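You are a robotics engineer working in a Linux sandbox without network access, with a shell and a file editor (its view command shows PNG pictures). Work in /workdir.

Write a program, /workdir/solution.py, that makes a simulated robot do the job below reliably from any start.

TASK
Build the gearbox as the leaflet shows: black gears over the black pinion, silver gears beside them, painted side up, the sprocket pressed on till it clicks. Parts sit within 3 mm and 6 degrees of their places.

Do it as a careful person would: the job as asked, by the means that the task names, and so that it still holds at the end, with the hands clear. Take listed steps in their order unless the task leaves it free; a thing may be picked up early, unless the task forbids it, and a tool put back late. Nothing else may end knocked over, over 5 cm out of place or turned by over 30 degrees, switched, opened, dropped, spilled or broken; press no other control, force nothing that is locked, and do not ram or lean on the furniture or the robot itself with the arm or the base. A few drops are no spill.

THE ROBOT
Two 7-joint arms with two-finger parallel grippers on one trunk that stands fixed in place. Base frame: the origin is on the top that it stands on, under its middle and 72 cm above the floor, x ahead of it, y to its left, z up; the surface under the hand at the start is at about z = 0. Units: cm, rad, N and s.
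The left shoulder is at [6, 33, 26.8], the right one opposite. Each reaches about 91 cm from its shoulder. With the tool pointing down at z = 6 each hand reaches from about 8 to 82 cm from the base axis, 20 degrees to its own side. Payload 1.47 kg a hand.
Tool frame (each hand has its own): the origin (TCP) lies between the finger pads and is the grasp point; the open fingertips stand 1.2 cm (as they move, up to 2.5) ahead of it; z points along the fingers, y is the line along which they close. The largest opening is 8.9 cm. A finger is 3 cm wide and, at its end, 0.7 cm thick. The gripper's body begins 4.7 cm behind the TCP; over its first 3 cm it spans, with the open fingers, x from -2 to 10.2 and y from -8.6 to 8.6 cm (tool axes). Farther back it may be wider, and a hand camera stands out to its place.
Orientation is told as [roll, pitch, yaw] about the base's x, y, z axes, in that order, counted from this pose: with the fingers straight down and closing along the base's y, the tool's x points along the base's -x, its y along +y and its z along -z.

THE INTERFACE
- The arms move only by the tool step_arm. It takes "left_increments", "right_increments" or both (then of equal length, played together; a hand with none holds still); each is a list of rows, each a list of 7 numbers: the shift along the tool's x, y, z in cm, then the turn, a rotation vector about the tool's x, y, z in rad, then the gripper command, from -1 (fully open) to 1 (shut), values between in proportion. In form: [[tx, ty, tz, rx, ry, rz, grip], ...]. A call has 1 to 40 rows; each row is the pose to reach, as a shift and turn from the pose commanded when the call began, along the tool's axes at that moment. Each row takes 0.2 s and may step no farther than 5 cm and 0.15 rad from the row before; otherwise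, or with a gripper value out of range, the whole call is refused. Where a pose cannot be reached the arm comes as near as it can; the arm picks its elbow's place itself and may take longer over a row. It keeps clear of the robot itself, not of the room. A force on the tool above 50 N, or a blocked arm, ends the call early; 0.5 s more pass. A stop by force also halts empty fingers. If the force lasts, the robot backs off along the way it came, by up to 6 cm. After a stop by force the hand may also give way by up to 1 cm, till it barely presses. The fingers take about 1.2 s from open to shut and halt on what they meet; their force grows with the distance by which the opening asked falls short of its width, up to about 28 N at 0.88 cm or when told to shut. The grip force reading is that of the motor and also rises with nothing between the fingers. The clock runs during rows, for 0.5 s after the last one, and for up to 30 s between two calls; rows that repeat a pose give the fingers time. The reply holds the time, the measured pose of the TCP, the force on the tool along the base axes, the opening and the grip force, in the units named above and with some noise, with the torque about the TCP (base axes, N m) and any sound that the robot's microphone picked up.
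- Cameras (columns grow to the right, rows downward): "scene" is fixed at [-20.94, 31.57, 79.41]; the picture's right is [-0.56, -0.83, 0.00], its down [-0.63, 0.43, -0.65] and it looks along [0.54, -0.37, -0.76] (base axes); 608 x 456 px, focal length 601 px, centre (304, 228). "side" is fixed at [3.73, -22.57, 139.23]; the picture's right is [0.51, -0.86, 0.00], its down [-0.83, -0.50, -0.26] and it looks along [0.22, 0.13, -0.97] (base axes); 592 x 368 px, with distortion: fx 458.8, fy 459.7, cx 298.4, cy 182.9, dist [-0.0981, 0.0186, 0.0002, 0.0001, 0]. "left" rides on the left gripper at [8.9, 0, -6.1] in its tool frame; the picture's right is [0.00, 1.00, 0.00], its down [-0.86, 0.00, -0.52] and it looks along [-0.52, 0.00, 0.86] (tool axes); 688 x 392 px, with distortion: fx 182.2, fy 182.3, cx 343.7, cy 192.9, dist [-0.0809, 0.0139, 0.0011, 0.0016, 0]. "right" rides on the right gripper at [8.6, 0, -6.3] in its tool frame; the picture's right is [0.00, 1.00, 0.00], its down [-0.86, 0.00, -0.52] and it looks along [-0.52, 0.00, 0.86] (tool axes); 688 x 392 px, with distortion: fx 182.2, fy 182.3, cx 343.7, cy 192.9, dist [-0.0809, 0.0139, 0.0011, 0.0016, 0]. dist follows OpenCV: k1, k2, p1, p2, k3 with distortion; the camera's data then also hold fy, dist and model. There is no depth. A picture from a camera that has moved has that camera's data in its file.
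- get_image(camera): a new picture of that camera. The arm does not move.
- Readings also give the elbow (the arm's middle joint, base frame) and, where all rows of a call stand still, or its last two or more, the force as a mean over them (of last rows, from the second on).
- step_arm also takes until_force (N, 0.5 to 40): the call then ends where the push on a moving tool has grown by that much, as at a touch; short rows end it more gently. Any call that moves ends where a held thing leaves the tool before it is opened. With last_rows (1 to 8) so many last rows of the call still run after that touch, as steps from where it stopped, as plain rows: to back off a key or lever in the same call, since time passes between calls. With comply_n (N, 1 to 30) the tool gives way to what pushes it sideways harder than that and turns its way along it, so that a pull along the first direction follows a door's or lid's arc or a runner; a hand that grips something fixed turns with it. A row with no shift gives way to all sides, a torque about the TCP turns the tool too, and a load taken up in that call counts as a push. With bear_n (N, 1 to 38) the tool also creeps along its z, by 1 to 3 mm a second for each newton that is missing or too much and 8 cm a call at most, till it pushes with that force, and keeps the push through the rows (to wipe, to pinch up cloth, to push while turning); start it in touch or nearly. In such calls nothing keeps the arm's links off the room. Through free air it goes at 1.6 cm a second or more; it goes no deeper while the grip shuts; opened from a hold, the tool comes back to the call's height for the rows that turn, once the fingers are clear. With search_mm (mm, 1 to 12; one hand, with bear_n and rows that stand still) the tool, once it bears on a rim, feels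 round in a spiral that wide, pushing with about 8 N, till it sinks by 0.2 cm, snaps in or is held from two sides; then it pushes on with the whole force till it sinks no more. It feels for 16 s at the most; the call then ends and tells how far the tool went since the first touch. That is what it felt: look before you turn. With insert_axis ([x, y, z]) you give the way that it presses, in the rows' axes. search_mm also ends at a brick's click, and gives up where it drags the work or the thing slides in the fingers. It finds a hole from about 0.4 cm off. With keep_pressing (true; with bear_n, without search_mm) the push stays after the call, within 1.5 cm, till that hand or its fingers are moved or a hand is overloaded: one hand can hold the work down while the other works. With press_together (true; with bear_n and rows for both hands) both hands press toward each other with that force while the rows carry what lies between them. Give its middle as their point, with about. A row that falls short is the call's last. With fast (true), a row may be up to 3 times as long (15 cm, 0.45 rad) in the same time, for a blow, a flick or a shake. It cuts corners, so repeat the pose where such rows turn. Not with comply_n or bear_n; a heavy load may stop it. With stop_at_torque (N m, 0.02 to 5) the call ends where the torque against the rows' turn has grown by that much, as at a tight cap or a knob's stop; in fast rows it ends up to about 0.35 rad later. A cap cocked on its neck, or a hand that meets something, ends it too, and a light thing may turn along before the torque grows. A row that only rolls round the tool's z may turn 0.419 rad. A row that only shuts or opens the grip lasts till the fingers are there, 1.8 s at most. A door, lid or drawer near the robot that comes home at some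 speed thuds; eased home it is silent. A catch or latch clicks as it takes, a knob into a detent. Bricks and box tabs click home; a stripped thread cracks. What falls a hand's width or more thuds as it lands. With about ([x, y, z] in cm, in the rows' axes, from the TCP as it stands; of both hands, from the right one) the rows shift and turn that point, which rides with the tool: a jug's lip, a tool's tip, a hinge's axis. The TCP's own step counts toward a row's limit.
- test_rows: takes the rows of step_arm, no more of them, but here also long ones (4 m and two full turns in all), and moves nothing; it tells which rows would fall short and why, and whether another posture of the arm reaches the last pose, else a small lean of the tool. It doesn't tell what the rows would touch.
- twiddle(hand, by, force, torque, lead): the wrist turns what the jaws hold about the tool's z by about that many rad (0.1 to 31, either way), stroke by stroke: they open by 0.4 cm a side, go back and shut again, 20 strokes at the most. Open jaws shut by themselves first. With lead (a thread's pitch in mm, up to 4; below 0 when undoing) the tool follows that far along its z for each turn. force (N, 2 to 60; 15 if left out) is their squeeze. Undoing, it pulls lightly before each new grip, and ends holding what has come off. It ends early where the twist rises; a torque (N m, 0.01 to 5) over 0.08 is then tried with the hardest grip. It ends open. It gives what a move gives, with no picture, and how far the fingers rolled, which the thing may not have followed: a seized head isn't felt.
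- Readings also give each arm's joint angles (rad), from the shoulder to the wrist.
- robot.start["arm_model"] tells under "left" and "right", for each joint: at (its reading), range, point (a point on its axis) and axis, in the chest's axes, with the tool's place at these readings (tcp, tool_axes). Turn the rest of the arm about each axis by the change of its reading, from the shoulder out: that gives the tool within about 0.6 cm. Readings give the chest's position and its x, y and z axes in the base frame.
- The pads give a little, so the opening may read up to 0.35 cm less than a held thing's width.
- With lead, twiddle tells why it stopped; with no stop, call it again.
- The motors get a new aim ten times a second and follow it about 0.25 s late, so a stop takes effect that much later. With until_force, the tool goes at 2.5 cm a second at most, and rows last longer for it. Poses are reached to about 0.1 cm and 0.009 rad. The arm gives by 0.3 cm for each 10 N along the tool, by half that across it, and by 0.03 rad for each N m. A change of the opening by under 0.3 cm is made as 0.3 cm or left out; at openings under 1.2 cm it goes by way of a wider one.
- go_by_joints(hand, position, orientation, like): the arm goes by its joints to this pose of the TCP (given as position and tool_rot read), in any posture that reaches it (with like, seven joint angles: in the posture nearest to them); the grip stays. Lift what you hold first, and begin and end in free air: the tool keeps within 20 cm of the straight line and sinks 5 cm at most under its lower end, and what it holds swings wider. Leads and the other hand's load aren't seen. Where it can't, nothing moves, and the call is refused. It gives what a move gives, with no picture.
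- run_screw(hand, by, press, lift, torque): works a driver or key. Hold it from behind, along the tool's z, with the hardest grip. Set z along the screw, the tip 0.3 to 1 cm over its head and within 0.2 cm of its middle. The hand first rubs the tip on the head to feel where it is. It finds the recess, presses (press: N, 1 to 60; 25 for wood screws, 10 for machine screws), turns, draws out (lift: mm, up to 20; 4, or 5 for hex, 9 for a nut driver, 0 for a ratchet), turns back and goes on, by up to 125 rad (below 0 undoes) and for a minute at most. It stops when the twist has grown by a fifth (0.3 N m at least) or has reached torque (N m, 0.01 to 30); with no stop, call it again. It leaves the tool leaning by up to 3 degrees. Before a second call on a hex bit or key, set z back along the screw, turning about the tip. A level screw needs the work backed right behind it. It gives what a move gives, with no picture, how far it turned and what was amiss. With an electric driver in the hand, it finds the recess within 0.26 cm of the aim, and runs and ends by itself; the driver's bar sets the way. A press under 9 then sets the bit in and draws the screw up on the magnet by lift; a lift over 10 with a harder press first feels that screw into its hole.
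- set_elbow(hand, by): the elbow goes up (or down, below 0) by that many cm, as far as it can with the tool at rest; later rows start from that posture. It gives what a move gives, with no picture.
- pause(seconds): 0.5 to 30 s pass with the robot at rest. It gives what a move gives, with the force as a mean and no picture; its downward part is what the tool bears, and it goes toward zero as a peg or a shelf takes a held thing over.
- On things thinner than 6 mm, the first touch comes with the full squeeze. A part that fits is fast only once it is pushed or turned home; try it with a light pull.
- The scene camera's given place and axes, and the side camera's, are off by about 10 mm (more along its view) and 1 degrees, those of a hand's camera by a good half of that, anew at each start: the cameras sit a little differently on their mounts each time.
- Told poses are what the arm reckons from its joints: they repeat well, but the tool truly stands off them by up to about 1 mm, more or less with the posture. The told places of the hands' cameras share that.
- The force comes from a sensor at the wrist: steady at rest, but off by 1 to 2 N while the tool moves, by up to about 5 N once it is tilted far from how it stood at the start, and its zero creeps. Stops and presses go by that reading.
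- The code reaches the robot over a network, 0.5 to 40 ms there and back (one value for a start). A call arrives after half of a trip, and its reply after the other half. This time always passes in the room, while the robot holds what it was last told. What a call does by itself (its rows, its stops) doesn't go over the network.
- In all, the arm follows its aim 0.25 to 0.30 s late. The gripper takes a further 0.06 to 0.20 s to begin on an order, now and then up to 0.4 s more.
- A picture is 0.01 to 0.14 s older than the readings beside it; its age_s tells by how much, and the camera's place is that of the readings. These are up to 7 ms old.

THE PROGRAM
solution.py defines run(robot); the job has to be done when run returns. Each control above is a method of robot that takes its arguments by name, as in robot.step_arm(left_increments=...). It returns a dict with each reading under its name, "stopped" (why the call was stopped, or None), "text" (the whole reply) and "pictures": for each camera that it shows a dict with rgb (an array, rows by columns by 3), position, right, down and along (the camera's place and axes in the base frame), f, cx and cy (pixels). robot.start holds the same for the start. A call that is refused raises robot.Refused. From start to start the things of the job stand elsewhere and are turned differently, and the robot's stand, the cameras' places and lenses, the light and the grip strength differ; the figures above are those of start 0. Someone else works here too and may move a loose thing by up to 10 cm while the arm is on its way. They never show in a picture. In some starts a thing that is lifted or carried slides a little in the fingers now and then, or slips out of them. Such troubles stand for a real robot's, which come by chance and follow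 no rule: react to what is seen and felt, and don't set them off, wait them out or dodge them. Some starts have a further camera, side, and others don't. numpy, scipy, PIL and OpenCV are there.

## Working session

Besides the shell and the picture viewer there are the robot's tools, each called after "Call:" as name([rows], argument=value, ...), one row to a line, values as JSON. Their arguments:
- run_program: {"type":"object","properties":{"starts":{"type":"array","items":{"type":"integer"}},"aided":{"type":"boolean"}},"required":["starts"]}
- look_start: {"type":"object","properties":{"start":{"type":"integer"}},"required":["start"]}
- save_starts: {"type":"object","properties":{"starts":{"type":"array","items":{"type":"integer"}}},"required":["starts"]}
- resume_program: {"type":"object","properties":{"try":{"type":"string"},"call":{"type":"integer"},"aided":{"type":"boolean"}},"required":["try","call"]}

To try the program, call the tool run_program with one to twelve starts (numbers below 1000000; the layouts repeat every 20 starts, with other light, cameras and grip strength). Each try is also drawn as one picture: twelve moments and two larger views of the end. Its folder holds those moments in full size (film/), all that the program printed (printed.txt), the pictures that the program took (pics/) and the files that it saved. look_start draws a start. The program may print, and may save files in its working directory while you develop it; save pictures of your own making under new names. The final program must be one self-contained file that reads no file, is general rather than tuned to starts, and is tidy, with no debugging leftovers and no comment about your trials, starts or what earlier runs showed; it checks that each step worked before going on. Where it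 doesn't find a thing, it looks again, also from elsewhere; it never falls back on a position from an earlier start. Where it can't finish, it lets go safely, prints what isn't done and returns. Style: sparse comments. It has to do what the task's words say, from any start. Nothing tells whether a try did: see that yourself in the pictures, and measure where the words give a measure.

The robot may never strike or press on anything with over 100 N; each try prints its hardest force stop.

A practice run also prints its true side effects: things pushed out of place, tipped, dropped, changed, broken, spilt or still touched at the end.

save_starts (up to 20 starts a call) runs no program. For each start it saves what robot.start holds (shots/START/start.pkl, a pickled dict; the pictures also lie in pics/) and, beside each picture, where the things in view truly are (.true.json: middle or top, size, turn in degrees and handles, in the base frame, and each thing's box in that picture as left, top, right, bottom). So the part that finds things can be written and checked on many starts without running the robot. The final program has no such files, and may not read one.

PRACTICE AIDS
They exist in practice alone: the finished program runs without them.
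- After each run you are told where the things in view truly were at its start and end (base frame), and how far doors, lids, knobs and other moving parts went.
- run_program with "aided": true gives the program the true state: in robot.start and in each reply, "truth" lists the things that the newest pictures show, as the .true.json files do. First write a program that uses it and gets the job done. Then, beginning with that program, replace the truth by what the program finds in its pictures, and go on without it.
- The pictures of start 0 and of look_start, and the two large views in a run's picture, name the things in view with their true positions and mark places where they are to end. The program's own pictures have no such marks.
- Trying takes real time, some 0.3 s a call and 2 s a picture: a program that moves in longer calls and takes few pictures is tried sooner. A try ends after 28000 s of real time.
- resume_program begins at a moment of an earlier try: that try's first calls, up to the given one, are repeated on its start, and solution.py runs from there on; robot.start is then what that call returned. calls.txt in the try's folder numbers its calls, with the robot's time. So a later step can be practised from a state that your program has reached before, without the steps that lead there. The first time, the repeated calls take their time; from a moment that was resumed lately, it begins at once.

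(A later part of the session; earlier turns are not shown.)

```bash
cd /workdir && wc -l src/*.py hooks.py dev.py && cat src/a_head.py src/b_view.py src/c_shapes.py
```

```text
   40 src/a_head.py
  142 src/b_view.py
  103 src/c_shapes.py
  170 src/d_match.py
  186 src/e_find.py
  170 src/f_arm.py
  151 src/g_grasp.py
  394 src/h_job.py
   57 hooks.py
   59 dev.py
 1472 total
"""Builds the gearbox: survey with both hand cameras, then fetch, measure, seat and check each part."""
import cv2
import numpy as np
from scipy import ndimage
from scipy.optimize import least_squares
from scipy.spatial.transform import Rotation

HANDS = ("left", "right")
UP = np.array([0.0, 0.0, 1.0])
TOOL_DOWN = np.diag([-1.0, 1.0, -1.0])


class Trouble(Exception):
    """A step did not work."""


def turn(vector):
    return Rotation.from_rotvec(vector).as_matrix()


def turn_vector(matrix):
    return Rotation.from_matrix(matrix).as_rotvec()


def unit(v):
    return v / np.maximum(np.linalg.norm(v, axis=-1, keepdims=True), 1e-9)


def wrap(angle):
    return (angle + np.pi) % (2 * np.pi) - np.pi


def heading(angle):
    return np.stack([np.cos(angle), np.sin(angle), 0 * angle], -1)


def finger_reach(opening):
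    """How far the fingertips stand ahead of the TCP."""
    return np.sqrt(5.5 ** 2 - (opening / 2 - 0.9) ** 2) - 3.0


# ---------------------------------------------------------------- pictures

class View:
    """A picture of a hand camera, with the pose of camera and tool."""

    def __init__(self, picture, mount, opening):
        self.rgb = picture["rgb"]
        self.focal = np.array([picture["f"], picture.get("fy", picture["f"])])
        self.centre = np.array([picture["cx"], picture["cy"]])
        self.dist = np.array(picture.get("dist", np.zeros(5)), float)
        self.opening = opening
        origin, axes = camera_pose(picture)
        self.told_tool = axes @ mount.told_axes.T
        self.tcp = origin - self.told_tool @ mount.told_origin
        self.set_mount(mount)

    def set_mount(self, mount):
        self.tool_axes = mount.true_tool(self.tcp, self.told_tool)
        self.origin = self.tcp + self.tool_axes @ mount.origin
        self.axes = self.tool_axes @ mount.axes
        self.free = np.ones(self.rgb.shape[:2], np.uint8)
        for side in (-1, 1):
            inner, tip = self.opening / 2 - 0.05, finger_reach(self.opening) + 0.1
            corners = [(x * w, side * y, z) for x in (-1, 1) for w, y, z in (
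                (1.1, inner, tip), (1.1, inner + 0.8, tip), (1.6, inner, -1.5), (1.6, inner + 1.5, 0.3),
                (1.9, inner + 2.6, -1.8), (2.2, inner + 4.0, -4.7), (1.6, inner, -4.7))]
            outline = self.project(self.tcp + np.array(corners) @ self.tool_axes.T)
            cv2.fillConvexPoly(self.free, cv2.convexHull(np.int32(outline)), 0)
        self.free[int(0.8 * len(self.free)):] = 0

    def project(self, points):
        q = (points - self.origin) @ self.axes
        depth = np.maximum(q[..., 2], 1e-3)
        x, y = q[..., 0] / depth, q[..., 1] / depth
        k1, k2, p1, p2 = self.dist[:4]
        r2 = np.minimum(x * x + y * y, 9.0)
        gain = 1 + r2 * (k1 + k2 * r2)
        u = x * gain + 2 * p1 * x * y + p2 * (r2 + 2 * x * x)
        v = y * gain + 2 * p2 * x * y + p1 * (r2 + 2 * y * y)
        return np.clip(np.stack([u, v], -1) * self.focal + self.centre, -3000, 3000)

    def sights(self, pixels):
        """Unit rays in the camera's own axes."""
        matrix = np.array([[self.focal[0], 0, self.centre[0]], [0, self.focal[1], self.centre[1]], [0, 0, 1]])
        flat = cv2.undistortPointsIter(np.float64(pixels).reshape(-1, 1, 2), matrix, self.dist, None, None,
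                                       (3, 30, 1e-6)).reshape(-1, 2)
        return unit(np.c_[flat, np.ones(len(flat))])

    def sample(self, image, points):
        """Values of image where the points (rows x columns x 3) appear, and which of them can be seen."""
        at = np.float32(self.project(points))
        seen = cv2.remap(self.free, at, None, cv2.INTER_NEAREST) > 0
        return cv2.remap(image, at, None, cv2.INTER_LINEAR, borderMode=cv2.BORDER_REPLICATE), seen


def camera_pose(picture):
    u, _, v = np.linalg.svd(np.array([picture["right"], picture["down"], picture["along"]], float).T)
    return np.array(picture["position"], float), u @ v


class Mount:
    """Where a camera sits on its tool, and how the tool droops from the pose that its arm tells."""

    def __init__(self, picture, tcp, axes, base):
        origin, camera = camera_pose(picture)
        self.told_origin, self.told_axes, self.base = axes.T @ (origin - tcp), axes.T @ camera, base
        self.adjust(np.zeros(8))

    def adjust(self, change):
        self.origin, self.axes = self.told_origin + change[:3], turn(change[3:6]) @ self.told_axes
        self.droop = change[6:]

    def true_tool(self, tcp, axes):
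        out = unit((tcp - self.base) * [1, 1, 0])
        return turn(self.droop[0] * np.cross(UP, out) + self.droop[1] * out) @ axes


def plan_grid(low, high, per_cm, z=0.0):
    """Points of a level plane; rows run along x, columns along y."""
    x, y = np.meshgrid(np.arange(low[0], high[0], 1 / per_cm), np.arange(low[1], high[1], 1 / per_cm), indexing="ij")
    return np.stack([x, y, np.full_like(x, z)], -1)


def match_features(views):
    """Pairs of rays to the same spot of the table, as (view, view, ray, ray) arrays."""
    sift, found = cv2.SIFT_create(1500, contrastThreshold=0.008), []
    for view in views:
        grid = plan_grid(view.tcp[:2] - 24, view.tcp[:2] + 24, 10, 0.7)
        grey, seen = view.sample(cv2.cvtColor(view.rgb, cv2.COLOR_RGB2GRAY), grid)
        keys, descriptors = sift.detectAndCompute(grey, cv2.erode(np.uint8(seen), np.ones((9, 9))))
        spots = grid[0, 0] + np.array([(k.pt[1] - 0.25, k.pt[0] - 0.25, 0) for k in keys]) / 10
        found.append((spots, descriptors, unit((spots - view.origin) @ view.axes)))
    pairs = []
    for i, (spots_a, descriptors_a, rays_a) in enumerate(found):
        for j, (spots_b, descriptors_b, rays_b) in enumerate(found[:i]):
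            near = np.uint8(np.linalg.norm(spots_a[:, None] - spots_b, axis=2) < 5)
            for best in cv2.BFMatcher().knnMatch(descriptors_a, descriptors_b, k=2, mask=near):
                if len(best) == 2 and best[0].distance < 0.7 * best[1].distance:
                    pairs.append((i, j, rays_a[best[0].queryIdx], rays_b[best[0].trainIdx]))
    if len(pairs) < 60:
        raise Trouble("too little is seen to calibrate a hand camera")
    return [np.array(column) for column in zip(*pairs)]


def calibrate(mount, views):
    """Corrects the mount so that the views agree and the table lies at z = 0."""
    first, second, rays_a, rays_b = match_features(views)
    tcps, tools = np.array([v.tcp for v in views]), np.array([v.told_tool for v in views])

    def geometry(change):
        mount.adjust(change)
        true = mount.true_tool(tcps, tools)
        origins, axes = tcps + true @ mount.origin, true @ mount.axes
        a, b = np.einsum("nij,nj->ni", axes[first], rays_a), np.einsum("nij,nj->ni", axes[second], rays_b)
        base = origins[second] - origins[first]
        across_a, across_b, normal = np.cross(base, a), np.cross(base, b), np.cross(a, b)
        miss = views[0].focal[0] * (across_a * b).sum(1) / np.sqrt((across_a ** 2 + across_b ** 2).sum(1))
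        height = origins[first, 2] + a[:, 2] * (across_b * normal).sum(1) / ((normal ** 2).sum(1) + 1e-9)
        return miss, height

    change, sizes = np.zeros(8), [1] * 3 + [0.03] * 5
    first_free = np.array([1, 1, 0, 1, 1, 1, 0, 0])
    for scale in (4, 1.5, 0.5):
        change = least_squares(lambda c: np.r_[geometry(c * first_free)[0], c * (1 - first_free)], change,
                               loss="cauchy", f_scale=scale, x_scale=sizes).x
    miss, height = geometry(change)
    levels = np.arange(-3, 5, 0.05)
    votes = np.exp(-0.5 * ((height[abs(miss) < 1, None] - levels) / 0.15) ** 2).sum(0)
    peaks = levels[(votes == ndimage.maximum_filter1d(votes, 21)) & (votes > 0.2 * votes.max())]
    table = (abs(miss) < 1) & (abs(height - peaks[0]) < 0.4)

    def errors(c):
        miss, height = geometry(c)
        return np.r_[miss, 4 * height[table]]

    change[2] += peaks[0]
    change = least_squares(errors, change, loss="cauchy", f_scale=0.5, x_scale=sizes).x
    mount.adjust(change)
    for view in views:
        view.set_mount(mount)


# ---------------------------------------------------------------- shapes of the parts

COLOURS = {
    "ground": (174, 152, 115), "steel": (166, 163, 155), "steel side": (125, 113, 95), "teeth": (85, 80, 70),
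    "end": (188, 186, 177), "black": (72, 71, 67), "black side": (40, 36, 30), "hole": (55, 50, 44),
    "through": (66, 58, 45), "red": (191, 72, 67), "seal": (196, 100, 88), "yellow": (232, 194, 84),
    "blue": (75, 110, 195), "green": (84, 163, 101), "bronze": (212, 158, 92), "bronze side": (109, 76, 36),
    "inside": (110, 90, 66), "race": (195, 183, 176), "drum side": (87, 76, 60), "cast": (205, 202, 190),
    "cast side": (123, 120, 107), "floor": (170, 168, 156), "bore": (60, 58, 55),
    "tips": (118, 107, 88)}
LABELS = {name: i for i, name in enumerate(COLOURS)}
PALETTE = np.float32(list(COLOURS.values()))
CIRCLE = heading(np.linspace(0, 2 * np.pi, 28, endpoint=False)) * 1.004


def ring(radius, z, x=0.0, y=0.0):
    return CIRCLE * radius + (x, y, z)


class Shape:
    """Stacked cylinders and holes about the z axis of a part; its origin is the middle of its foot."""

    def __init__(self, solids, holes=(), rim=0.5):
        self.rim = rim
        self.solids = [self.prism(*solid) for solid in solids]
        self.holes = [self.prism(*hole) for hole in holes]
        self.points = np.concatenate([np.r_[low, high] for low, high, _, _ in self.solids])
        self.height = self.points[:, 2].max()
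        self.radius = np.hypot(*self.points[:, :2].T).max()

    @staticmethod
    def prism(circles, z0, z1, side, face):
        circles = [(circles,)] if np.isscalar(circles) else circles
        low, high = (np.concatenate([ring(c[0], z, *c[1:]) for c in circles]) for z in (z0, z1))
        return low, high, LABELS[side], LABELS[face]

    def outlines(self, view, pose):
        """(convex polygon in the picture, label) from back to front."""
        place, axes = pose
        eye = (view.origin - place) @ axes
        prisms = sorted(self.solids, key=lambda s: -abs((s[0][0, 2] + s[1][0, 2]) / 2 - eye[2])) + self.holes
        pixels = np.float32(view.project(place + np.concatenate([np.r_[p[0], p[1]] for p in prisms]) @ axes.T))
        drawn, at = [], 0
        for i, (low, high, side, face) in enumerate(prisms):
            far, near = pixels[at:at + len(low)], pixels[at + len(low):at + 2 * len(low)]
            at += 2 * len(low)
            if eye[2] < low[0, 2]:
                far, near = near, far
            end_seen = not low[0, 2] < eye[2] < high[0, 2]
            if i < len(self.solids):
                drawn.append((cv2.convexHull(np.r_[far, near]), side))
                if end_seen:
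                    drawn.append((cv2.convexHull(near), face))
            elif end_seen:
                drawn.append((cv2.convexHull(near), side))
                area, both = cv2.intersectConvexConvex(cv2.convexHull(near), cv2.convexHull(far))
                if area > 0:
                    drawn.append((both, face))
        return drawn


def gear_shape(paint, body, width):
    face, side = ("black", "black side") if body == "black" else ("steel", "teeth")
    return Shape([(width / 2 + 0.05, 0.0, 1.05, side, face), (min(1.57, width / 2 - 0.08), 1.05, 1.06, paint, paint),
                  (1.12, 1.05, 1.4, side, face)], [(0.77, 0.0, 1.4, "hole", "through")])


GEAR_WIDTHS = {("red", "silver"): 5.6, ("yellow", "black"): 3.1, ("yellow", "silver"): 4.9, ("blue", "black"): 3.7,
               ("blue", "silver"): 4.3, ("green", "black"): 4.5, ("green", "silver"): 3.5}
# Places along the case's axis, from the plain shaft's bore.
PINION_AT, DRUM_AT, POSTS_AT = 4.2, -5.0, (8.2, -8.2)
LUGS = [(7.5, -6.39), (-7.5, -6.43), (11.0, -3.08), (-11.0, -3.5), (11.0, 3.5), (-11.0, 3.1), (8.1, 6.21), (-6.1, 6.2)]

SHAPES = {f"{paint} {body} gear": gear_shape(paint, body, width) for (paint, body), width in GEAR_WIDTHS.items()}
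SHAPES["spacer"] = Shape([(1.1, 0, 0.7, "bronze side", "bronze")], [(0.78, 0, 0.7, "bronze side", "inside")])
SHAPES["bearing"] = Shape([(1.6, 0.02, 0.88, "steel side", "race"), (1.38, 0.01, 0.02, "seal", "seal"),
                           (1.38, 0.88, 0.89, "seal", "seal"), (0.97, 0, 0.01, "race", "race"),
                           (0.97, 0.89, 0.9, "race", "race")], [(0.74, 0, 0.9, "hole", "through")])
SHAPES["sprocket"] = Shape([(2.85, 0.2, 0.4, "tips", "tips"), (2.4, 0.1, 0.6, "black", "black"),
                            (1.3, 0.6, 1.1, "black side", "black")],
                           [(0.62, 0, 1.1, "bore", "through")])
SHAPES["dowel"] = Shape([(0.4, 0, 2.2, "steel side", "end")], rim=0.35)
SHAPES["pinion shaft"] = Shape([(0.55, 0, 1.7, "steel side", "end"), (1.25, 1.7, 2.9, "black side", "black"),
                                (1.05, 2.9, 3.3, "red", "red"), (0.7, 3.3, 9.4, "steel side", "end")])
SHAPES["plain shaft"] = Shape([(0.55, 0, 1.6, "steel side", "end"), (1.05, 1.6, 2.0, "steel side", "steel"),
                               (0.7, 2.0, 9.4, "steel side", "steel"), (0.55, 9.4, 10.8, "steel side", "end")])
SHAPES["shift drum"] = Shape([(0.55, 0, 1.7, "steel side", "end"), (1.6, 1.7, 7.8, "drum side", "steel"),
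                              (0.6, 7.8, 9.8, "steel side", "end")])
SHAPES["bridge"] = Shape(
    [([(0.85, 8.2), (2.0, 4.2), (2.0, 0), (0.85, -8.2)], 0, 0.5, "cast side", "floor")]
    + [([(r, x)], 0.5, 0.9, "cast side", "cast") for r, x in ((0.9, 8.2), (2.07, 4.2), (2.07, 0), (1.1, -5), (0.9, -8.2))],
    [([(1.63, x)], 0.35, 0.9, "cast side", "floor") for x in (4.2, 0)]
    + [([(1.16, x)], 0, 0.35, "cast side", "through") for x in (4.2, 0)]
    + [([(r, x)], 0, 0.9, "hole", "through") for r, x in ((0.45, 8.2), (0.7, -5), (0.45, -8.2))])
LUG_PRISMS = [([(r, *lug)], z, z, colour, colour) for lug in LUGS
              for r, z, colour in ((0.72, 2.52, "cast"), (0.27, 2.55, "bore"))]
SHAPES["lugs"] = Shape(LUG_PRISMS, rim=0.0)
SHAPES["case"] = Shape(
    [([(0.25, 0.96 * x, 0.93 * y) for x, y in LUGS], 0, 2.5, "cast side", "cast"),
     ([(0.1, 0.93 * x, 0.88 * y) for x, y in LUGS], 2.51, 2.51, "floor", "floor")] + LUG_PRISMS
    + [([(r, x)], z, z, colour, colour) for x in (PINION_AT, 0, DRUM_AT)
       for r, z, colour in ((1.65, 2.65, "cast"), (0.6, 2.7, "bore"))])
```

```bash
cd /workdir && cat src/d_match.py src/e_find.py
```

```text
# ---------------------------------------------------------------- matching shapes to pictures

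# Brightness counts for less than hue, as metal may glare or go dark.
TONES = np.float32([[0.15, 1, 0.5], [0.15, -1, 0.5], [0.15, 0, -1]])


def wood_gain(views):
    """Channel gains that give the board its usual colour."""
    pixels = []
    for view in views:
        colours, seen = view.sample(view.rgb, plan_grid(view.tcp[:2] - 15, view.tcp[:2] + 15, 2, 1.5))
        pixels.append(colours[seen] + 1.0)
    pixels = np.concatenate(pixels)
    blueness = pixels[:, 2] / pixels[:, 1]
    return np.float32(PALETTE[0] / np.median(pixels[blueness < np.quantile(blueness, 0.45)], 0))


def detail(image, weights, width):
    """An image less its local mean."""
    mean = cv2.GaussianBlur(image * weights[..., None], (0, 0), width)
    return image - mean / (cv2.GaussianBlur(weights, (0, 0), width)[..., None] + 1e-6)


def likeness(picture, drawing, weights):
    """For each place of a drawing in a picture, how alike they are (1 at best)."""
    drawing = drawing * weights[..., None]
    energy = cv2.matchTemplate((picture ** 2).sum(2), weights, cv2.TM_CCORR)
    return 2 * cv2.matchTemplate(picture, drawing, cv2.TM_CCORR) / (energy + (drawing ** 2).sum() + 1)


class Patch:
    """The piece of a view round a shape's pose, where drawings of the shape are compared with it."""

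    def __init__(self, view, shape, pose, slack):
        self.view, self.shape = view, shape
        corners = view.project(pose[0] + shape.points @ pose[1].T)
        self.scale = view.focal[0] / max((pose[0] - view.origin) @ view.axes[:, 2], 5.0)
        self.pad = int(self.scale * (slack + 0.6)) + 2
        size = np.array(view.free.shape[::-1])
        self.low = np.clip(np.int32(corners.min(0)) - self.pad, 0, size)
        self.high = np.clip(np.int32(corners.max(0)) + self.pad + 1, 0, size)
        window = np.s_[self.low[1]:self.high[1], self.low[0]:self.high[0]]
        self.colours = view.rgb[window] * view.gain
        self.free = np.float32(view.free[window])
        self.usable = self.free.sum() > 60 and min(self.free.shape) > 8

    def labels(self, pose, fine):
        image = np.zeros(fine * np.array(self.free.shape), np.uint8)
        for polygon, label in self.shape.outlines(self.view, pose):
            corners = ((polygon.reshape(-1, 2) - self.low + 0.5) * fine - 0.5) * 16
            cv2.fillConvexPoly(image, np.int32(corners.round()), label, cv2.LINE_8, 4)
        return image

    def shrink(self, image, blur):
        return cv2.GaussianBlur(cv2.resize(image, self.free.shape[::-1], interpolation=cv2.INTER_AREA), (0, 0), blur)

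    def draw(self, labels, palette, blur=0.7):
        return self.shrink(np.take(palette, labels, axis=0), blur)

    def region(self, labels):
        """Weights: the shape and a rim round it, as far as the fingers leave them in sight."""
        inside = np.uint8(cv2.resize(np.uint8(labels > 0) * 255, self.free.shape[::-1],
                                     interpolation=cv2.INTER_AREA) < 128)
        return self.free * (cv2.distanceTransform(inside, cv2.DIST_L2, 3) <= self.shape.rim * self.scale)

    def detail(self, image, weights):
        return detail(image, weights, max(2.5, 0.9 * self.scale))

    def likeness(self, pose):
        """The likeness for each shift of the drawing by up to pad pixels."""
        labels = self.labels(pose, 2)
        weights = self.region(labels)
        if weights.sum() < 20:
            return None
        bare = self.shrink(np.float32(labels == 0), 0.7)
        around = self.free * (bare > 0.99) + 1e-3
        ground = self.colours - detail(self.colours, around, max(2.5, 1.2 * self.scale))
        drawing = self.draw(labels, PALETTE) + bare[..., None] * (ground - PALETTE[0])
        drawing = self.detail(drawing @ TONES, np.ones_like(weights))
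        picture = self.detail(self.colours @ TONES, self.free) * self.free[..., None]
        picture = cv2.copyMakeBorder(picture, *[self.pad] * 4, cv2.BORDER_CONSTANT)
        rows, columns = np.nonzero(weights)
        r0, r1, c0, c1 = rows.min(), rows.max() + 1, columns.min(), columns.max() + 1
        return likeness(picture[r0:r1 + 2 * self.pad, c0:c1 + 2 * self.pad], drawing[r0:r1, c0:c1],
                        weights[r0:r1, c0:c1])

    def linearise(self, pose, nudged, blur):
        """Normal equations for the nudges, with the colours fitted anew; also the share explained."""
        labels = self.labels(pose, 4)
        weights = self.region(labels)
        inside = weights > 0
        if inside.sum() < 20:
            return None
        used = np.flatnonzero(np.bincount(labels.ravel()))
        covers = np.stack([self.shrink(np.float32(labels == k), np.hypot(blur, 0.6)) for k in used], -1)
        picture = cv2.GaussianBlur(self.colours, (0, 0), blur) @ TONES
        expected = PALETTE[used] @ TONES
        basis = covers[inside]
        palette = np.zeros_like(PALETTE)
        palette[used] = expected + np.linalg.solve(basis.T @ basis + 0.5 * np.eye(len(used)),
                                                   basis.T @ (picture[inside] - basis @ expected))
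        drawing = np.float32(covers @ palette[used])
        error = self.detail(picture - drawing, weights)[inside]
        size = (error ** 2).sum(1)
        noise = np.median(size) + 4
        trust = np.repeat(1 / (1 + size / (4 * noise)), 3) / noise
        slopes = np.stack([self.detail(self.draw(self.labels(other, 4), palette, np.hypot(blur, 0.6)) - drawing,
                                       weights)[inside].ravel() for other in nudged] or [0 * trust], 1)
        explained = 1 - size.sum() / ((self.detail(picture, weights)[inside] ** 2).sum() + 4 * len(size))
        return slopes.T @ (slopes * trust[:, None]), slopes.T @ (trust * error.ravel()), explained


def best_views(views, point, count):
    """The views that show a point best."""
    ranked = []
    for view in views:
        column, row = np.int32(view.project(point))
        if 8 <= row < view.free.shape[0] and 8 <= column < view.free.shape[1] - 8 and view.free[row, column]:
            sight = point - view.origin
            ranked.append((np.linalg.norm(sight) / max(-unit(sight)[2], 0.05), view))
    return [view for _, view in sorted(ranked, key=lambda pair: pair[0])[:count]]


def scan(shape, views, pose, shifts):
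    """How alike the views are to the shape at each shift (n x 3) of a pose."""
    middle = pose[0] + pose[1] @ shape.points.mean(0)
    scores = []
    for view in views:
        patch = Patch(view, shape, pose, 1.2 * np.linalg.norm(shifts, axis=1).max())
        alike = patch.likeness(pose) if patch.usable else None
        if alike is not None:
            moved = view.project(middle + shifts) - view.project(middle) + patch.pad
            scores.append(ndimage.map_coordinates(alike, moved.T[::-1], order=1))
    return np.sum(scores, 0) / len(scores) if scores else np.zeros(len(shifts))


def lattice(*axes):
    return np.stack(np.meshgrid(*axes, indexing="ij"), -1).reshape(-1, len(axes)).astype(float)


def span(half, step):
    return np.arange(-half, half + 1e-6, step)


def refine(shape, views, pose, shifts=(), turns=(), blurs=(1.5, 1.0, 0.6, 0.5, 0.5)):
    """Adjusts a pose along the given directions and about the given axes; returns it with the share explained."""
    patches = [patch for patch in (Patch(view, shape, pose, 0.6) for view in views) if patch.usable]
    middle = shape.points.mean(0)
    lever = max(shape.radius, shape.height / 2)
    moves = np.array([np.r_[0.05 * unit(np.array(d, float)), 0, 0, 0] for d in shifts]
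                     + [np.r_[0, 0, 0, 0.06 / lever * unit(np.array(a, float))] for a in turns]).reshape(-1, 6)

    def moved(change):
        axes = turn(change[3:]) @ pose[1]
        return pose[0] + change[:3] + (pose[1] - axes) @ middle, axes

    terms = []
    for i, blur in enumerate(blurs):
        sign = (-1) ** i
        terms = [patch.linearise(pose, [moved(sign * move) for move in moves], blur) for patch in patches]
        terms = [term for term in terms if term is not None]
        if not terms:
            return pose, 0.0
        if len(moves):
            step = np.linalg.solve(sum(t[0] for t in terms) + 0.05 * np.eye(len(moves)), sum(t[1] for t in terms))
            step *= 1.3 / max(1.0, abs(step).max() / 5)
            pose = moved(sign * step @ moves)
    return pose, float(np.mean([t[2] for t in terms]))



# ---------------------------------------------------------------- finding things

BOARD_TOP = 1.5
RACKED = {"pinion shaft": 9.4, "plain shaft": 10.8, "shift drum": 7.8, "dowel": 2.2}
TWO_SIDED = ("spacer", "bearing", "dowel")


class Thing:
    def __init__(self, name, pose, score=0.0):
        self.name, self.shape, self.pose, self.score = name, SHAPES[name], pose, score

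    @property
    def middle(self):
        return self.pose[0] + self.pose[1][:, 2] * self.shape.height / 2

    @property
    def points(self):
        return self.pose[0] + self.shape.points @ self.pose[1].T

    @property
    def tilt(self):
        return np.arccos(np.clip(self.pose[1][2, 2], -1, 1))


class Plan:
    """The views laid onto a level plane and blended, the steepest counting most."""
    PER_CM = 5

    def __init__(self, views, low, high, z):
        self.grid = plan_grid(low, high, self.PER_CM, z)
        self.origin = np.array([0, 0, 1e4])
        total, weight = np.zeros(self.grid.shape, np.float32), np.zeros(self.grid.shape[:2], np.float32)
        for view in views:
            first = np.maximum(np.int32((view.origin[:2] - low - 24) * self.PER_CM), 0)
            last = np.maximum(np.int32((view.origin[:2] - low + 24) * self.PER_CM), 0)
            window = np.s_[first[0]:last[0], first[1]:last[1]]
            if self.grid[window].size:
                colours, seen = view.sample(view.rgb, self.grid[window])
                share = seen * np.maximum(-unit(self.grid[window] - view.origin)[..., 2] - 0.55, 0) ** 4
                total[window] += colours * view.gain * share[..., None]
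                weight[window] += share
        self.seen = np.float32(weight > 1e-4)
        self.taken = np.zeros_like(weight)
        self.colours = total / (weight[..., None] + 1e-9)
        self.picture = detail(self.colours @ TONES, self.seen, 1.2 * self.PER_CM) * self.seen[..., None]

    def project(self, points):
        return points[:, 1::-1] * self.PER_CM

    def likeness(self, shape, axes):
        """How alike the plan is to the shape from above, with the shape's middle at each cell."""
        foot = -axes[:, 2] * shape.height / 2
        half = int((abs(foot + shape.points @ axes.T)[:, :2].max() + 1.5) * self.PER_CM)
        labels = np.zeros((4 * (2 * half + 1),) * 2, np.uint8)
        for polygon, label in shape.outlines(self, (foot, axes)):
            cv2.fillConvexPoly(labels, np.int32(((polygon + half + 0.5) * 4 - 0.5).round()), label)
        drawing = cv2.resize(PALETTE[labels] @ TONES, None, fx=0.25, fy=0.25, interpolation=cv2.INTER_AREA)
        weights = np.float32(ndimage.binary_dilation(labels[2::4, 2::4], iterations=3))
        drawing = detail(cv2.GaussianBlur(drawing, (0, 0), 0.8), np.ones_like(weights), 1.2 * self.PER_CM)
        alike = likeness(cv2.copyMakeBorder(self.picture, *[half] * 4, cv2.BORDER_CONSTANT), drawing, weights)
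        return alike - self.taken

    def peaks(self, values, count):
        """Places (x, y) of the highest peaks, and their values."""
        rows, columns = np.nonzero(values == ndimage.maximum_filter(values, 2 * self.PER_CM + 1))
        best = np.argsort(-values[rows, columns])[:count]
        return list(zip(self.grid[rows[best], columns[best], :2], values[rows[best], columns[best]]))

    def take(self, thing):
        if thing.name not in ("case", "bridge"):
            self.taken[np.linalg.norm(self.grid[..., :2] - thing.middle[:2], axis=2) < thing.shape.radius] = 1


def tipped(tilt, bearing):
    return turn(tilt * heading(bearing + np.pi / 2))


def verify(name, views, pose, reach=0.6, rise=0.0, anywhere=False):
    """The best match of a shape near a pose."""
    thing = Thing(name, pose)
    shifts = lattice(span(reach, 0.15), span(reach, 0.15), span(rise, 0.3))
    scores = scan(thing.shape, views if anywhere else best_views(views, thing.middle, 4), pose, shifts)
    return Thing(name, (pose[0] + shifts[scores.argmax()], pose[1]), scores.max())


def polish(thing, views):
    """Fits a pose closely; a part that stands nearly level is taken to stand level on what is under it."""
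    views, sideways = best_views(views, thing.middle, 5), np.eye(3)[:2]
    name, shape, (place, axes) = thing.name, thing.shape, thing.pose
    if name in ("case", "bridge"):
        pose = refine(SHAPES["lugs"] if name == "case" else shape, views, thing.pose, np.eye(3), [UP])[0]
        return verify(name, views, pose, 0.0)
    if name in RACKED and thing.tilt < 0.01:
        return verify(name, views, refine(shape, views, thing.pose, sideways)[0], 0.0)
    for _ in range(2):
        place, axes = refine(shape, views, (place, axes), np.eye(3), np.linalg.svd(axes[None, :, 2])[2][1:])[0]
    if name in TWO_SIDED and axes[2, 2] < 0:
        place, axes = place + axes[:, 2] * shape.height, axes * [1, -1, -1]
    thing = verify(name, views, (place, axes), 0.0)
    level = min((0.0, BOARD_TOP), key=lambda z: abs(z + shape.height / 2 - thing.middle[2]))
    if min(thing.tilt, np.pi - thing.tilt) < 0.2 and abs(level + shape.height / 2 - thing.middle[2]) < 0.25:
        axes = tipped(np.pi * (thing.tilt > 1), 0.0)
        place = np.r_[thing.middle[:2], level + shape.height / 2] - axes[:, 2] * shape.height / 2
        return verify(name, views, refine(shape, views, (place, axes), sideways)[0], 0.0)
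    return thing


def sure_score(name):
    return 0.68 if name.endswith("gear") or name == "bearing" else 0.55 if name == "spacer" else 0.45


class Finder:
    """Looks for parts within a rectangle of the table."""

    def __init__(self, views, low, high, known=()):
        self.views, self.low, self.high = views, np.array(low), np.array(high)
        self.plans, self.known = {}, list(known)

    def plan(self, z):
        z = round(z * 2) / 2
        if z not in self.plans:
            self.plans[z] = Plan(self.views, self.low, self.high, z)
        for thing in self.known:
            self.plans[z].take(thing)
        return self.plans[z]

    def oblong(self, name, foot):
        """Sightings of the case or the bridge, level at any turn."""
        shape, found = SHAPES[name], []
        plan = self.plan(foot + shape.height - 0.1)
        for angle in np.radians(np.arange(0, 360, 10)):
            found += [(value, place, angle) for place, value in plan.peaks(plan.likeness(shape, turn(angle * UP)), 1)]
        found.sort(key=lambda entry: -entry[0])
        return [verify(name, self.views, (np.r_[place, foot], turn((angle + more) * UP)))
                for _, place, angle in found[:3] for more in span(0.08, 0.04)]

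    def upright(self, name):
        """Sightings of a part that stands on the table, on the board or in a rack."""
        if name in ("case", "bridge"):
            return self.oblong(name, BOARD_TOP + (0.8 if name == "bridge" else 0))
        shape, found = SHAPES[name], []
        for foot in (BOARD_TOP + 0.4,) if name in RACKED else (0.0, BOARD_TOP):
            plan = self.plan(foot + RACKED.get(name, min(shape.height, 1.05)))
            for place, _ in plan.peaks(plan.likeness(shape, np.eye(3)), 30 if name in RACKED else 4):
                found.append(verify(name, self.views, (np.r_[place, foot], np.eye(3))))
        return found

    def askew(self, name):
        """Sightings of a part that leans, lies, stands on its rim or is upside down."""
        if name in ("case", "bridge"):
            return []
        shape, found = SHAPES[name], []
        tilts = [(90, 24)] if name in RACKED else [(25, 6), (50, 10), (80, 12)]
        if name not in RACKED and name not in TWO_SIDED:
            tilts += [(130, 8), (180, 1)]
        for tilt, count in tilts:
            for bearing in np.arange(count) * 2 * np.pi / count:
                axes = tipped(np.radians(tilt), bearing)
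                foot = -(shape.points @ axes[2]).min()
                for level in (0.0, BOARD_TOP):
                    plan = self.plan(level + foot + axes[2, 2] * shape.height / 2 + 0.3)
                    found += [(value, np.r_[place - axes[:2, 2] * shape.height / 2, level + foot], axes)
                              for place, value in plan.peaks(plan.likeness(shape, axes), 3)]
        found.sort(key=lambda entry: -entry[0])
        return [verify(name, self.views, (place, axes), 0.9, 0.3) for _, place, axes in found[:60]]

    def apart(self, thing):
        return all(np.linalg.norm(thing.middle - other.middle) > 0.7 * (thing.shape.radius + other.shape.radius)
                   for other in self.known if other.name not in ("case", "bridge") and thing.name not in ("case", "bridge"))

    def find(self, names):
        """As many of the named things as can be found, the clearest sightings first."""
        wanted, found, sightings = list(names), [], []
        for search, leniency in ((self.upright, 0.0), (self.askew, 0.15)):
            for name in sorted(set(wanted)):
                fresh = sorted(filter(self.apart, search(name)), key=lambda thing: -thing.score)
                count = wanted.count(name) * (4 if leniency else 1) + ("gear" in name)
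                sightings += [polish(thing, self.views) for thing in fresh[:count] if thing.score > 0.25]
            for thing in sorted(sightings, key=lambda thing: -thing.score):
                if thing.name in wanted and thing.score > sure_score(thing.name) - leniency and self.apart(thing):
                    wanted.remove(thing.name)
                    found.append(thing)
                    self.known.append(thing)
        return found
```

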